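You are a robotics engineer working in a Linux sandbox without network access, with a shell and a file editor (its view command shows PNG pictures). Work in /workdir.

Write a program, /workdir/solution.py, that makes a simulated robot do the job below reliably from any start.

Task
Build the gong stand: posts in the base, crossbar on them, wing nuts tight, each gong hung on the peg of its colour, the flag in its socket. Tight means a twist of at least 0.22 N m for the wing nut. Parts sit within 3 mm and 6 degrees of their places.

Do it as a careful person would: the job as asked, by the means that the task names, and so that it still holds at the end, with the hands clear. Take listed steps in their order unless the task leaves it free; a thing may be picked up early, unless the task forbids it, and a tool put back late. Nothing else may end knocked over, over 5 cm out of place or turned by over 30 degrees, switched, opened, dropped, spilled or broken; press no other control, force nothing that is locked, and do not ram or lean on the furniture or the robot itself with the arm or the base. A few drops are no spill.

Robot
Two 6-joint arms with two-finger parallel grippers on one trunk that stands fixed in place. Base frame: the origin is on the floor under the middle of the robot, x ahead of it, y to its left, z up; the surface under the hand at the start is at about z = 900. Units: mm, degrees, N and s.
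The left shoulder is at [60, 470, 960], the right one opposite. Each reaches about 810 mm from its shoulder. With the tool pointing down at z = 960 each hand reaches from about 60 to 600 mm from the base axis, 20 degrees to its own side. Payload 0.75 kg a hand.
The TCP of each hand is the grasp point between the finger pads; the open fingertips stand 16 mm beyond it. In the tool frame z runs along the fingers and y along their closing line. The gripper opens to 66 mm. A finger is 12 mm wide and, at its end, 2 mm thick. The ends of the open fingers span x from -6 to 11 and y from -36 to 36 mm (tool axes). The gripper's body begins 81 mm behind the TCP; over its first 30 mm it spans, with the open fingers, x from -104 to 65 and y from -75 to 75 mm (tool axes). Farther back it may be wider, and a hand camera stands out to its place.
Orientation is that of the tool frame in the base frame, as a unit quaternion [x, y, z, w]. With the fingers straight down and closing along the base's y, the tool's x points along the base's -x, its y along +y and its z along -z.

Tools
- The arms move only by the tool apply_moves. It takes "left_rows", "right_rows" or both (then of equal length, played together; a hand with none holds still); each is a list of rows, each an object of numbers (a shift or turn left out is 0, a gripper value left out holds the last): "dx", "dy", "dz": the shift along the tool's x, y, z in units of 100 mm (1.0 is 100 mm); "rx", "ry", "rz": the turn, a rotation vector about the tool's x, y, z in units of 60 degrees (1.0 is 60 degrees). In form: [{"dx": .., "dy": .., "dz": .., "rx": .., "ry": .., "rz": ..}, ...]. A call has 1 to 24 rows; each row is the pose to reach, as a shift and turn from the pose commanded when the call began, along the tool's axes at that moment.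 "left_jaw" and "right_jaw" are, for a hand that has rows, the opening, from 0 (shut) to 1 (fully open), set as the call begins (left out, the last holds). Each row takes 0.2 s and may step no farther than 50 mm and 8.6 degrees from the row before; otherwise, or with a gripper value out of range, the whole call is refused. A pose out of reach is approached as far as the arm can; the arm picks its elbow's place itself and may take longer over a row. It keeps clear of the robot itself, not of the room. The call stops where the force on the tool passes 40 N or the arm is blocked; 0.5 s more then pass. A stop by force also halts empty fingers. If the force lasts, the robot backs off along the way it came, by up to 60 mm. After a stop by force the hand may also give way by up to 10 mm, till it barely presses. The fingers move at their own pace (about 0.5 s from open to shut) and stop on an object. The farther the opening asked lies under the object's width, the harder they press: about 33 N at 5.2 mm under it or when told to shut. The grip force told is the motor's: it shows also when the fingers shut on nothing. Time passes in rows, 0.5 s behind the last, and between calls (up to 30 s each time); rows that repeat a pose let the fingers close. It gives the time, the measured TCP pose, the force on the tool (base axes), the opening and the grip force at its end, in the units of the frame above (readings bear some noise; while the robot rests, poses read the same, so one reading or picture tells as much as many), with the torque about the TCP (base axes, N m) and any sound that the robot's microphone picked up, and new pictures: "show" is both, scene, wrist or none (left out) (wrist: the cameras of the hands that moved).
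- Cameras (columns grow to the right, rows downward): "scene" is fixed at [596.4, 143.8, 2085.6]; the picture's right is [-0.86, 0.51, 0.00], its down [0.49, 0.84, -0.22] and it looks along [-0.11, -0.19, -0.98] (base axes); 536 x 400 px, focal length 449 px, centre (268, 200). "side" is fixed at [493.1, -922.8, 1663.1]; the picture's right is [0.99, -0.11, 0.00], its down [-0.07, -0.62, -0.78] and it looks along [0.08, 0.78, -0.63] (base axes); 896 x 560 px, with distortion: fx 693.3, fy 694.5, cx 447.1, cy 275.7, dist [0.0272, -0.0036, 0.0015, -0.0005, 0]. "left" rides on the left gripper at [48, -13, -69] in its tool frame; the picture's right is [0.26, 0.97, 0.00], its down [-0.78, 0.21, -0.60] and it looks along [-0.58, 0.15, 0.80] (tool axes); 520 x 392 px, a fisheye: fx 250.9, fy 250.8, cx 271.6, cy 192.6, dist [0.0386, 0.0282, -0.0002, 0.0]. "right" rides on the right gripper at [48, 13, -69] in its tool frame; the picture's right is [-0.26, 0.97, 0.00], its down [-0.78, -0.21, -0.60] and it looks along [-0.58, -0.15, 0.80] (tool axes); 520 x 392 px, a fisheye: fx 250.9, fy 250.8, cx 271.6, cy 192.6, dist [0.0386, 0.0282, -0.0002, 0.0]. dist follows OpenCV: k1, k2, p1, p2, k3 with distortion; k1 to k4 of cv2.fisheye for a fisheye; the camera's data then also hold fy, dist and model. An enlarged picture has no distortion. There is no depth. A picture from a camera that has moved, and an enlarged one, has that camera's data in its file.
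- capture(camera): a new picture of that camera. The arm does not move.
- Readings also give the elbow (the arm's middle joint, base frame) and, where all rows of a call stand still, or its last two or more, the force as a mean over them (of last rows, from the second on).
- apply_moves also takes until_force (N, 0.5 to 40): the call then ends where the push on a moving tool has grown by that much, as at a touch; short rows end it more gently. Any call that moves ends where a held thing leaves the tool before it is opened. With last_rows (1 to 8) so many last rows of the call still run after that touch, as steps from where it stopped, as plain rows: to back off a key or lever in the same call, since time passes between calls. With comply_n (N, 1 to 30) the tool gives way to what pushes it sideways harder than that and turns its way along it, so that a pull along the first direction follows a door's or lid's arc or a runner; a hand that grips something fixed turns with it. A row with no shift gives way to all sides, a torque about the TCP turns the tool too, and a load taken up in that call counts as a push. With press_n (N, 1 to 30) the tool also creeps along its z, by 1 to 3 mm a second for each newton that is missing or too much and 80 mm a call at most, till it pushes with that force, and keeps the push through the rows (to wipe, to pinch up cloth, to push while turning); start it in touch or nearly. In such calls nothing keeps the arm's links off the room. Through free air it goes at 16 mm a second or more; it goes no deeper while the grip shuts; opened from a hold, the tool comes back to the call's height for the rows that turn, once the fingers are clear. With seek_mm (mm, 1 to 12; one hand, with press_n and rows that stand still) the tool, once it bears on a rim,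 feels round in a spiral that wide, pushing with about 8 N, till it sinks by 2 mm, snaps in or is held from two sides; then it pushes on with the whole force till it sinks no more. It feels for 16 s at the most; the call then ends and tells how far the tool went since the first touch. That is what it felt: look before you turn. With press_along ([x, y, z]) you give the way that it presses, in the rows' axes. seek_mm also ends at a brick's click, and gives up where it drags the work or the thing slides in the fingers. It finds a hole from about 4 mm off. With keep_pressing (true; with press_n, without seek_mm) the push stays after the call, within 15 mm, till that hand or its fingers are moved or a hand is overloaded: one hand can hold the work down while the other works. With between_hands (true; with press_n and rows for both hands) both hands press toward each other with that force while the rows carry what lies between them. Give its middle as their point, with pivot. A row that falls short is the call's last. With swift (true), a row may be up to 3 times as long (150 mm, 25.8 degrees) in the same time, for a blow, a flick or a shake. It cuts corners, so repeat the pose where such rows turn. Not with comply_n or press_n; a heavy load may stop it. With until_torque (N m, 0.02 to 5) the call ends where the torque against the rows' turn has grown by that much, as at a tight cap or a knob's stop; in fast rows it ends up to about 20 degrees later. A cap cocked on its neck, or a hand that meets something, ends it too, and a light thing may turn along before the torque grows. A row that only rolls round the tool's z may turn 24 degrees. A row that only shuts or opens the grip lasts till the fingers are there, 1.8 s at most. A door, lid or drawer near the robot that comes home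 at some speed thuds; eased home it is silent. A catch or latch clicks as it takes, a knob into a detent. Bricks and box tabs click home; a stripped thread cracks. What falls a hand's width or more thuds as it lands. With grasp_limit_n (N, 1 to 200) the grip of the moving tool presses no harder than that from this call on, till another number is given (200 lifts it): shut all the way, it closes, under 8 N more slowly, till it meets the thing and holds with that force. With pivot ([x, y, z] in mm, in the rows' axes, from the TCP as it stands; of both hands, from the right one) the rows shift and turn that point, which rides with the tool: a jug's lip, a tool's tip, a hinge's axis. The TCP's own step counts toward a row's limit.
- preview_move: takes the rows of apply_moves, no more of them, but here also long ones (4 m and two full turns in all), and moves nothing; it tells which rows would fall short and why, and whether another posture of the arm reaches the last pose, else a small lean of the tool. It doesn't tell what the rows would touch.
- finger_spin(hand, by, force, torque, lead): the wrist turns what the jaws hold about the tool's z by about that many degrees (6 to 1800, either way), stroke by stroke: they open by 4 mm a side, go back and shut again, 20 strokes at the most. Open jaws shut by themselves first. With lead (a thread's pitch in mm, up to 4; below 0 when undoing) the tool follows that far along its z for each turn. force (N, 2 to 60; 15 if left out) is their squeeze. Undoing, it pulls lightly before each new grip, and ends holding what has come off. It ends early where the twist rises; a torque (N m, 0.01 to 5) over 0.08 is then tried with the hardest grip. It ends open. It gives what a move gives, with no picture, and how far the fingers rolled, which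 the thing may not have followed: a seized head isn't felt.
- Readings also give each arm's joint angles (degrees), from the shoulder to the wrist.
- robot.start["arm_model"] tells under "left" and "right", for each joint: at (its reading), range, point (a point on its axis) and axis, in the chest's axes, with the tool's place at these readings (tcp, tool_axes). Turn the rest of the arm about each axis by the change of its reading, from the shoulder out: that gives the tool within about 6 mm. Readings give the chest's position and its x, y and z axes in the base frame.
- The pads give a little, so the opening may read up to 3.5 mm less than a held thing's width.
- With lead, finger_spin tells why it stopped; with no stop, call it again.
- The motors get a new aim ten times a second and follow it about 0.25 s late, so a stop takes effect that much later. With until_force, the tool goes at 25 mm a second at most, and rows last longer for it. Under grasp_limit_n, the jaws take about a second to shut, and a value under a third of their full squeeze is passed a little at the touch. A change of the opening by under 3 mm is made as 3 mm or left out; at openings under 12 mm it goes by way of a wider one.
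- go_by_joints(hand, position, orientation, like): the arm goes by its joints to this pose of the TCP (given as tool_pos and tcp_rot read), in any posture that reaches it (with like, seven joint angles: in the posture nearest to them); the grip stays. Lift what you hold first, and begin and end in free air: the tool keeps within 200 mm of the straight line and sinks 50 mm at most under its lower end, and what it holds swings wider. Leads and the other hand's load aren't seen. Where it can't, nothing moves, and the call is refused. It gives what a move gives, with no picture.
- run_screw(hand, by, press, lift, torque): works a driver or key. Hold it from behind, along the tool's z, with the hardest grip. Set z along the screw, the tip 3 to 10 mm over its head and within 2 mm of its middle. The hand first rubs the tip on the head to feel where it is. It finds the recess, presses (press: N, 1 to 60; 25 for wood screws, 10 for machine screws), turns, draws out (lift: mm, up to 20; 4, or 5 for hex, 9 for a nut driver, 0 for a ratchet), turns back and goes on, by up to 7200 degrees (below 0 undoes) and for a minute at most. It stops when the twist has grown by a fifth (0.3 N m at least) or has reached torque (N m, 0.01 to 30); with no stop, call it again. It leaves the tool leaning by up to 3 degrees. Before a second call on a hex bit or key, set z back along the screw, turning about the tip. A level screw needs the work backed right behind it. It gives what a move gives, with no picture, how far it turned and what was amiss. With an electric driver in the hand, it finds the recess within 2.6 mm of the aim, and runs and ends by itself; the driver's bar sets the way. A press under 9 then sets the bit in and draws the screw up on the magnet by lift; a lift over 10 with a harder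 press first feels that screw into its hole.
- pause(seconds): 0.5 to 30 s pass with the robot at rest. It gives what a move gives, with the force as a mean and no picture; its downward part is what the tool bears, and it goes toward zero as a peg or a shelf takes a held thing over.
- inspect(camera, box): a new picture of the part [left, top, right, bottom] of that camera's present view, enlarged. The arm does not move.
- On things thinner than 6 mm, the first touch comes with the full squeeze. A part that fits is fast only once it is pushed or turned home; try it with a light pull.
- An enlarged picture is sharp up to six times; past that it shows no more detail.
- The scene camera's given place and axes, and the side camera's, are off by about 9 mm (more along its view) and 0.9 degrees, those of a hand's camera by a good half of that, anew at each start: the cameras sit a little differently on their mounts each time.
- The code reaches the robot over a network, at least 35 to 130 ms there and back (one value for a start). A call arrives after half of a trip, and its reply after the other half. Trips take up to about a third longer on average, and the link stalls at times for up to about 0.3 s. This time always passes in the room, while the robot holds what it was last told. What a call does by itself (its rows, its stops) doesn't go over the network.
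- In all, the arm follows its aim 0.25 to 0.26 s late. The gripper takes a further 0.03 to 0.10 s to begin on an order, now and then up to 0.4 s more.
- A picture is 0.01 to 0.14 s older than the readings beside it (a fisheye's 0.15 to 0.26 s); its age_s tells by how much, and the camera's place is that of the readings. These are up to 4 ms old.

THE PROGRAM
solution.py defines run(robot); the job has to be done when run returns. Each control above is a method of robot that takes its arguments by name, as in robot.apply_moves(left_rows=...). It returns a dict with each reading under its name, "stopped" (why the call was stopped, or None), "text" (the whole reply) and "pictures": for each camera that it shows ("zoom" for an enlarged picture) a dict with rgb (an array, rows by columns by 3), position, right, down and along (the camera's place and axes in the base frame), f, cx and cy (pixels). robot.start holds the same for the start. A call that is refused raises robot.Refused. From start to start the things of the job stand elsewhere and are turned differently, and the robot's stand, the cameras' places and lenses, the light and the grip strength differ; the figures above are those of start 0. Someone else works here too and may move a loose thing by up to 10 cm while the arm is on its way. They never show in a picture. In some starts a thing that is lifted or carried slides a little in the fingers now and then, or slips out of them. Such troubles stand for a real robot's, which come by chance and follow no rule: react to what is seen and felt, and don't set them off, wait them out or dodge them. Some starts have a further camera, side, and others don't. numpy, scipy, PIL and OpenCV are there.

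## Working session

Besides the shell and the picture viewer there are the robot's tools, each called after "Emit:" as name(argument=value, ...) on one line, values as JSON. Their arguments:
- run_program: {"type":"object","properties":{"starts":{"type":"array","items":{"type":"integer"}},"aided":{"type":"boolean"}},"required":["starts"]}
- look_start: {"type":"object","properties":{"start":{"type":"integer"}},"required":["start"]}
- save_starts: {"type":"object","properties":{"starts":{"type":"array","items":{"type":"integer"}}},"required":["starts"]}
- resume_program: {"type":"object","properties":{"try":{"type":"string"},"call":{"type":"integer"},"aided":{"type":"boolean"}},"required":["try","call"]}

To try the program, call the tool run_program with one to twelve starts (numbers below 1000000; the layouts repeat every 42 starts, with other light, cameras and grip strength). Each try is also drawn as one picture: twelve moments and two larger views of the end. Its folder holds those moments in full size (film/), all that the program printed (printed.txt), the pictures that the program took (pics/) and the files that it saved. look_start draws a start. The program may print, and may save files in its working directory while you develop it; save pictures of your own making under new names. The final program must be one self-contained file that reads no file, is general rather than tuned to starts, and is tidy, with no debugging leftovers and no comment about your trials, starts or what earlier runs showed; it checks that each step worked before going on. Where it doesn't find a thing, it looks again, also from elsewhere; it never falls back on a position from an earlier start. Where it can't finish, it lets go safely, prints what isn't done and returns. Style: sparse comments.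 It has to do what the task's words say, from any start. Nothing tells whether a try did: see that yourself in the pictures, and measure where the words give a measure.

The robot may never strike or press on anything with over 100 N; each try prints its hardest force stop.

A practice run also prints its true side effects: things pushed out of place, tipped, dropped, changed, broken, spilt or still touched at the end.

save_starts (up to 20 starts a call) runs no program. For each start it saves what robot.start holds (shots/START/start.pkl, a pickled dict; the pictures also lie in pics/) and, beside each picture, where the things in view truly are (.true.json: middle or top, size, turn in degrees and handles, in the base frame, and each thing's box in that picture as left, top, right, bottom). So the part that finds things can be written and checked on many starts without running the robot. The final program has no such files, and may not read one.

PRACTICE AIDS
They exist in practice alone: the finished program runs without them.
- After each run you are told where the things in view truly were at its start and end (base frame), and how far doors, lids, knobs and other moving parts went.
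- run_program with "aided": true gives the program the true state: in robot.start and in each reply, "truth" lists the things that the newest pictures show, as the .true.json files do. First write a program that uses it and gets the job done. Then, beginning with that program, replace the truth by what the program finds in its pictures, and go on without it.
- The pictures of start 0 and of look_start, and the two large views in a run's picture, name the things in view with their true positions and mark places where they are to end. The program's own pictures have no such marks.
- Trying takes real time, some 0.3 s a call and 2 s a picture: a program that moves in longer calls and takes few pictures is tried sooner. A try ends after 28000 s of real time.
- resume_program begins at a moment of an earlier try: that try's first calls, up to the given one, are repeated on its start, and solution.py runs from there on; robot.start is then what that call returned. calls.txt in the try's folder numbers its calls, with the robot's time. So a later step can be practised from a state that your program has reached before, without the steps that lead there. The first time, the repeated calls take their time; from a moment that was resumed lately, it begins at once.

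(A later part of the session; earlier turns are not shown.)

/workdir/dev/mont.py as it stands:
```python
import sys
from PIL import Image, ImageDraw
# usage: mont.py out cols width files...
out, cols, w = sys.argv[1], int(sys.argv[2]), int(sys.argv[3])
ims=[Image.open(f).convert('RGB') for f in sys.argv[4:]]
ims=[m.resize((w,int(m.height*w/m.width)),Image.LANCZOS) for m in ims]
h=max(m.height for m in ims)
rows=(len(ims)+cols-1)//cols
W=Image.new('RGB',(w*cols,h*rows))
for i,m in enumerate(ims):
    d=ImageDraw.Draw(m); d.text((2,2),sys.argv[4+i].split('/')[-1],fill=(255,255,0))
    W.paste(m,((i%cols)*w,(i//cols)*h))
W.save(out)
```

View /workdir/pics/m.png

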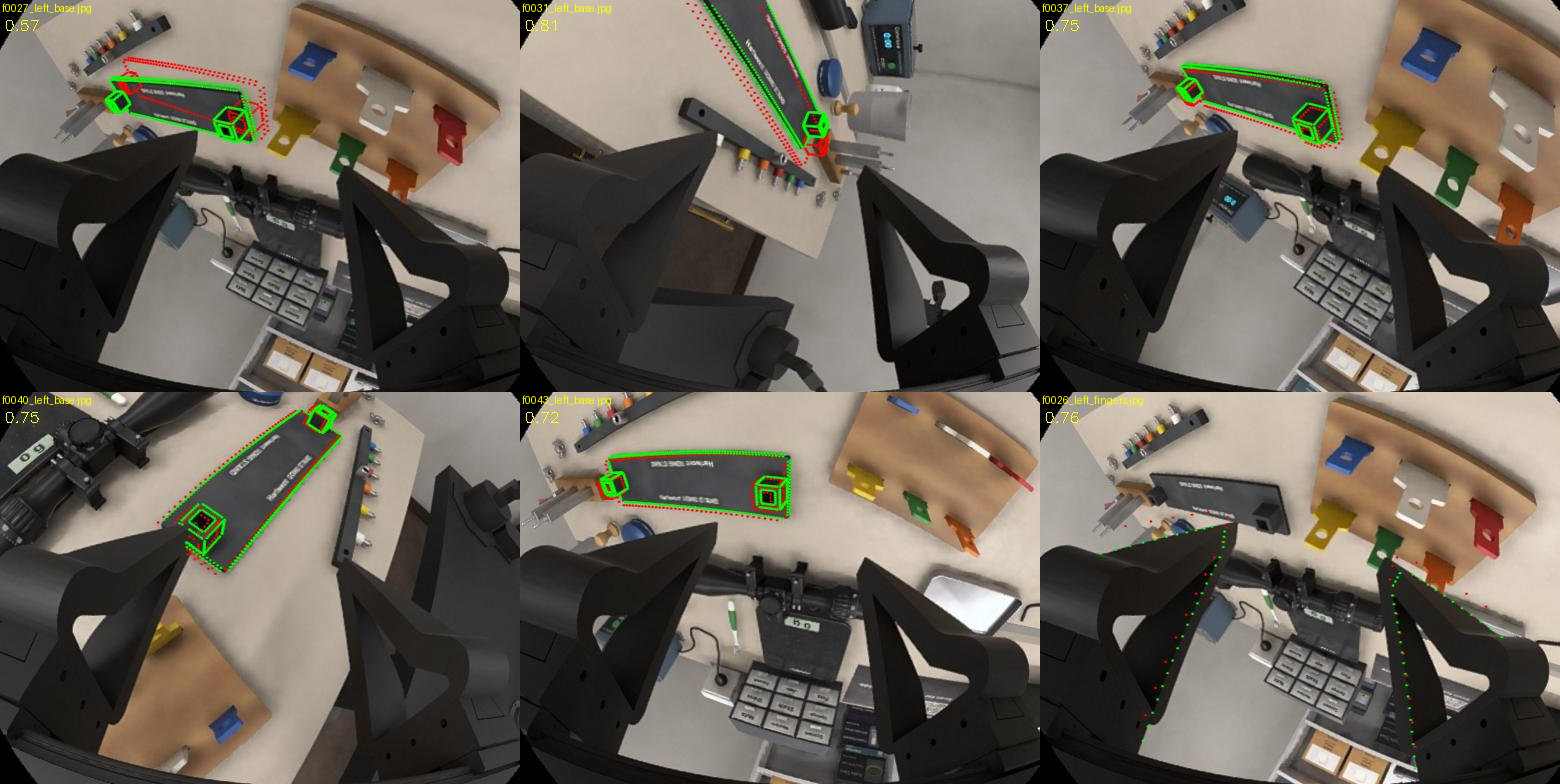

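```bash
cd /workdir/runs/027_start5; awk -F'[][ ]' '$2>=268 && $2<=349' log.txt | grep -v "fit.* post q" | cut -c1-140 | head -50; cd ../027_start6; awk '$1>=690 && $1<=760 {printf "%s q7 %.0f F %s %s %s T %s %s %s w %s\n",$1,$14,$15,$16,$17,$18,$19,$20,$NF}' moves.txt | tail -52 | paste - - 
```

```text
[270 497/773]   fit right wing_nut q 0.64 sup 54 [-1.   0.1 -3.3 -0.7  8.8 -1.2] sd [2.2 2.2 2.2 3.7 4.3 3.2]
[272 498/775]   fit right wing_nut q 0.60 sup 50 [-0.4  0.  -0.3  0.6  3.  -0.8] sd [1.1 1.1 1.3 1.8 2.7 1.3]
[278 506/782] closed right wing nut 34.3 35
[279 506/784] STOP apply_moves stopped in row 6 (right hand): the held thing left the tool; the commanded pose is now the measured one
[279 507/784] TROUBLE Slipped the wing nut slipped from the right hand send<_send2<play<line<pick<bring<fetch<start_nut
[281 510/787] shed 2.8s right
[301 526/829]   fit scene wing_nut q 0.60 sup 48 [ 0.1  0.1  0.  -0.3  1.5  0.6] sd [2.6 2.6 1.4 1.5 1.6 2.6]
[301 526/829] locate 29.6s  wing nut
[301 526/829] refind 42.7s  wing nut
[301 526/839] plan 10.3s wing nut ('right', 6.3, array([ 0., -1., -0.]), array([ 0., 10., 22.])) ('right', 5.5, array([ 0., -1., -0.]), arra
[304 546/850]   fit right wing_nut q 0.62 sup 49 [-0.4 -0.  -1.7 -2.4  8.  -1.9] sd [2.1 2.1 2.2 3.2 3.2 3.3]
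[306 548/853]   fit right wing_nut q 0.55 sup 48 [ 0.  -0.5 -1.1  1.   0.5 -0.2] sd [1.  1.1 1.3 1.4 1.5 1.3]
[307 550/855] TROUBLE Lost the wing nut is not where it was thought to be close_on<g<reach_for<pick<bring<fetch<start_nut
[325 554/885]   fit scene wing_nut q 0.61 sup 48 [ 0.3  0.4 -0.  -0.4  1.3 -1.8] sd [2.6 2.6 1.3 1.5 1.6 2.6]
[325 554/885] locate 26.8s  wing nut
[325 554/885] refind 30.0s  wing nut
[325 554/897] plan 12.3s wing nut ('right', 6.2, array([ 0., -1., -0.]), array([ 0., 10., 22.])) ('right', 5.5, array([ 0., -1., -0.]), arra
[328 574/906]   fit right wing_nut q 0.57 sup 45 [-0.2  0.3 -1.5 -2.8  6.3 -2.8] sd [2.1 2.1 2.2 3.2 3.2 3.3]
[330 576/908]   fit right wing_nut q 0.55 sup 46 [-0.5 -0.4 -1.4  0.7  0.4 -0.1] sd [1.1 1.1 1.3 1.4 1.5 1.3]
[332 579/911] closed right wing nut 33.4 35
[334 581/914]   fit right wing_nut q 0.66 sup 56 [ 0.4 -0.8 -0.5  1.4  0.8 -1.9] sd [1.3 2.1 2.4 4.1 2.6 2.3]
[334 581/921] plan 7.2s wing nut ('right', 0.0, array([-0., -1.,  0.]), array([ 0., 10., 21.])) ('right', 5.6, array([-0., -1.,  0.]), array
[337 597/943]   fit right wing_nut q 0.71 sup 59 [ 0.1  0.  -0.2 -1.5 -0.6 -2.2] sd [2.3 1.2 2.1 1.8 3.9 2.3]
[338 597/948] STOP apply_moves stopped in row 17 (right hand): the held thing left the tool; the commanded pose is now the measured one
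[339 606/951] seat watch  [-0.4  1.  20.6] [0.  0.4 0.6]
[340 606/952]   fit right wing_nut q 0.51 sup 29 [-1.4  0.  -0.7  0.8  0.6  0.1] sd [1.4 1.  1.1 1.3 2.1 2.2]
[341 606/954]   fit scene wing_nut q 0.24 sup 12 [-3.3 -0.6 -0.1  0.2 -0.4 -0.6] sd [1.6 1.1 1.5 1.3 2.2 2.2]
[342 606/955]   fit right wing_nut q 0.51 sup 30 [-2.  -0.1 -1.2  1.4 -1.8  0.1] sd [1.4 1.  1.1 1.3 2.1 2.2]
[343 606/956]   fit scene wing_nut q 0.24 sup 12 [-3.1 -0.9 -0.   0.1 -1.  -0.4] sd [1.6 1.1 1.5 1.3 2.2 2.2]
[344 606/958]   fit right wing_nut q 0.51 sup 40 [ 2.7  2.6 -5.4 -2.6 -1.4 -1.2] sd [3.1 3.  3.  4.1 4.4 4.4]
[345 606/959]   fit scene wing_nut q 0.24 sup 8 [-8.9 -0.1  0.9  0.1  0.1 -0.8] sd [3.3 3.  3.2 4.1 4.4 4.4]
[346 606/960]   fit right wing_nut q 0.56 sup 40 [ 4.9  6.2 -2.7 -3.  -7.6 -0.3] sd [6.1 6.  6.  8.  8.2 8.2]
[347 606/961]   fit scene wing_nut q 0.32 sup 15 [ 2.1  4.6 -1.1 -3.   7.7 17.4] sd [ 6.3  6.   6.1  8.5  8.2 10.8]
[348 610/962] TROUBLE Slipped the wing nut slipped from the right hand send<_send2<play<line<hover<g<enter<start_nut
692 q7 -120 F -2.0 -2.6 -1.7 T 0.06 -0.05 0.0 w 18.8	694 q7 80 F 3.2 2.8 1.1 T -0.05 -0.02 0.05 w 19.8
695 q7 70 F 0.1 0.1 -0.3 T -0.02 0.02 0.01 w 18.8	696 q7 70 F -0.7 -0.2 -1.0 T -0.01 -0.05 0.0 w 49.8
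697 q7 70 F 3.3 1.2 1.3 T 0.01 0.05 0.0 w 49.8	698 q7 -135 F -0.7 -0.2 -0.7 T 0.0 -0.05 -0.03 w 49.8
701 q7 -135 F -0.6 -0.4 1.1 T -0.03 0.02 0.03 w 49.8	702 q7 -135 F 0.8 -0.8 0.6 T -0.01 0.02 0.0 w 49.8
703 q7 -135 F -3.6 -2.3 -1.6 T 0.01 -0.02 -0.01 w 18.8	705 q7 64 F 3.8 3.9 0.7 T -0.04 -0.02 0.1 w 20.0
706 q7 55 F -1.7 0.0 -1.3 T 0.02 -0.02 -0.05 w 18.8	707 q7 55 F -4.3 -3.2 -1.4 T 0.03 -0.03 0.0 w 49.8
708 q7 55 F 3.1 2.0 0.5 T -0.01 0.04 0.0 w 49.8	709 q7 -150 F 1.7 0.7 0.2 T 0.04 0.01 -0.01 w 49.8
712 q7 -150 F -2.7 -2.5 -1.3 T 0.0 -0.02 0.01 w 49.8	713 q7 -150 F -3.7 -2.5 -1.9 T 0.01 -0.04 0.02 w 49.8
714 q7 -150 F -2.7 -0.8 -0.3 T 0.03 0.03 -0.02 w 18.8	716 q7 49 F 2.4 2.4 0.5 T -0.02 -0.01 0.07 w 19.2
717 q7 40 F -1.7 -1.6 -1.0 T 0.02 0.02 -0.03 w 18.8	718 q7 39 F -3.5 -3.0 -1.4 T 0.02 -0.03 -0.01 w 49.8
719 q7 40 F 4.5 4.2 1.6 T -0.03 0.03 0.01 w 49.8	720 q7 -165 F 4.6 2.4 1.0 T 0.0 0.05 -0.05 w 49.8
723 q7 -165 F -1.1 -0.8 -0.8 T -0.03 0.01 -0.02 w 49.8	724 q7 -165 F 1.2 0.6 0.2 T -0.01 0.04 0.02 w 49.8
725 q7 -165 F 2.9 1.4 0.4 T 0.04 0.01 -0.03 w 49.8	726 q7 -165 F 0.0 -1.3 1.0 T 0.0 0.06 0.0 w 49.8
727 q7 -165 F 1.0 0.8 0.6 T 0.01 0.05 -0.03 w 49.8	728 q7 -165 F 0.5 1.2 0.6 T -0.04 0.01 0.02 w 18.8
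729 q7 -70 F -2.4 -0.8 -0.2 T 0.0 -0.05 0.01 w 19.5	730 q7 -67 F 2.3 2.0 1.7 T -0.12 0.02 0.22 w 20.2
731 q7 -63 F 1.6 2.2 2.0 T -0.12 0.05 0.27 w 21.0	732 q7 -60 F -3.5 0.2 0.5 T -0.17 -0.03 0.35 w 21.0
733 q7 -55 F -0.8 1.6 1.9 T -0.06 -0.1 0.2 w 22.0	734 q7 -51 F -2.1 0.3 0.9 T -0.12 -0.04 0.23 w 22.2
735 q7 -47 F -2.2 1.5 2.2 T -0.12 -0.09 0.28 w 22.8	736 q7 -43 F 0.3 2.1 3.6 T -0.11 0.02 0.22 w 23.0
737 q7 -39 F -1.0 3.2 0.4 T -0.1 -0.09 0.29 w 23.2	738 q7 -35 F 1.6 2.8 5.5 T -0.11 -0.07 0.19 w 23.5
739 q7 -31 F 6.2 8.0 3.7 T -0.11 -0.15 0.25 w 23.2	740 q7 -27 F 2.8 5.1 3.0 T -0.06 -0.08 0.13 w 22.5
741 q7 -23 F -1.3 2.9 -0.4 T 0.01 -0.13 0.24 w 22.0	742 q7 -19 F 0.0 2.2 0.2 T 0.01 -0.18 0.13 w 21.0
743 q7 -15 F -0.9 -2.3 -2.0 T 0.03 -0.05 0.03 w 19.5	744 q7 -12 F 5.9 6.7 3.7 T -0.03 -0.06 0.15 w 19.2
745 q7 -8 F 2.0 2.3 4.6 T -0.08 -0.09 0.14 w 19.2	746 q7 -4 F 4.8 5.6 9.3 T -0.18 -0.01 0.11 w 19.0
747 q7 35 F 7.8 7.1 6.4 T -0.1 0.02 0.05 w 18.2	748 q7 25 F -0.1 2.6 3.8 T -0.01 -0.08 -0.02 w 18.2
749 q7 25 F -1.4 3.5 3.2 T -0.11 -0.08 0.05 w 49.0	750 q7 25 F 2.1 6.1 5.9 T -0.13 -0.06 0.0 w 49.0
751 q7 1 F -6.7 0.8 -1.5 T 0.03 -0.03 -0.12 w 49.2	759 q7 0 F 0.7 -0.1 2.4 T -0.03 0.02 -0.06 w 50.0
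```

```bash
cd /workdir/runs/; ls 027_start6 | grep -E "f07[1-5]" | tr '\n' ' '; python3 /workdir/dev/mont.py /workdir/pics/m.png 4 390 027_start5/f0270*nut* 027_start5/f0306*nut* 027_start5/f0325*nut* 027_start5/f0334*nut* 027_start5/f0337*nut* 027_start5/f0340*nut* 027_start6/f0722*nut* 027_start6/f0721*bar* 027_start6/f0711*nut* 027_start6/f0753*nut* 027_start7/f0951*gong* $(ls 027_start7/top*jpg | tail -1)
```

```text
f0710_right_crossbar.jpg f0711_right_wing_nut.jpg f0721_right_crossbar.jpg f0722_right_wing_nut.jpg f0752_right_crossbar.jpg f0752_right_post.jpg f0753_scene_base.jpg f0754_right_crossbar.jpg f0754_right_post.jpg f0755_right_wing_nut.jpg f0756_right_wing_nut.jpg f0757_right_wing_nut.jpg Traceback (most recent call last):
  File "/workdir/dev/mont.py", line 5, in <module>
    ims=[Image.open(f).convert('RGB') for f in sys.argv[4:]]
         ~~~~~~~~~~^^^
    fp = builtins.open(filename, "rb")
FileNotFoundError: [Errno 2] No such file or directory: '027_start6/f0753*nut*'
```

```bash
cd /workdir/runs/; python3 /workdir/dev/mont.py /workdir/pics/m.png 4 390 027_start5/f0270*nut* 027_start5/f0306*nut* 027_start5/f0325*nut* 027_start5/f0334*nut* 027_start5/f0337*nut* 027_start5/f0340*nut* 027_start6/f0711*nut* 027_start6/f0722*nut* 027_start6/f0721*bar*  027_start6/f0752*bar* $(ls 027_start7/f095*gong* | head -1) $(ls 027_start7/top*jpg | tail -1)
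```

```text
(no output)
```

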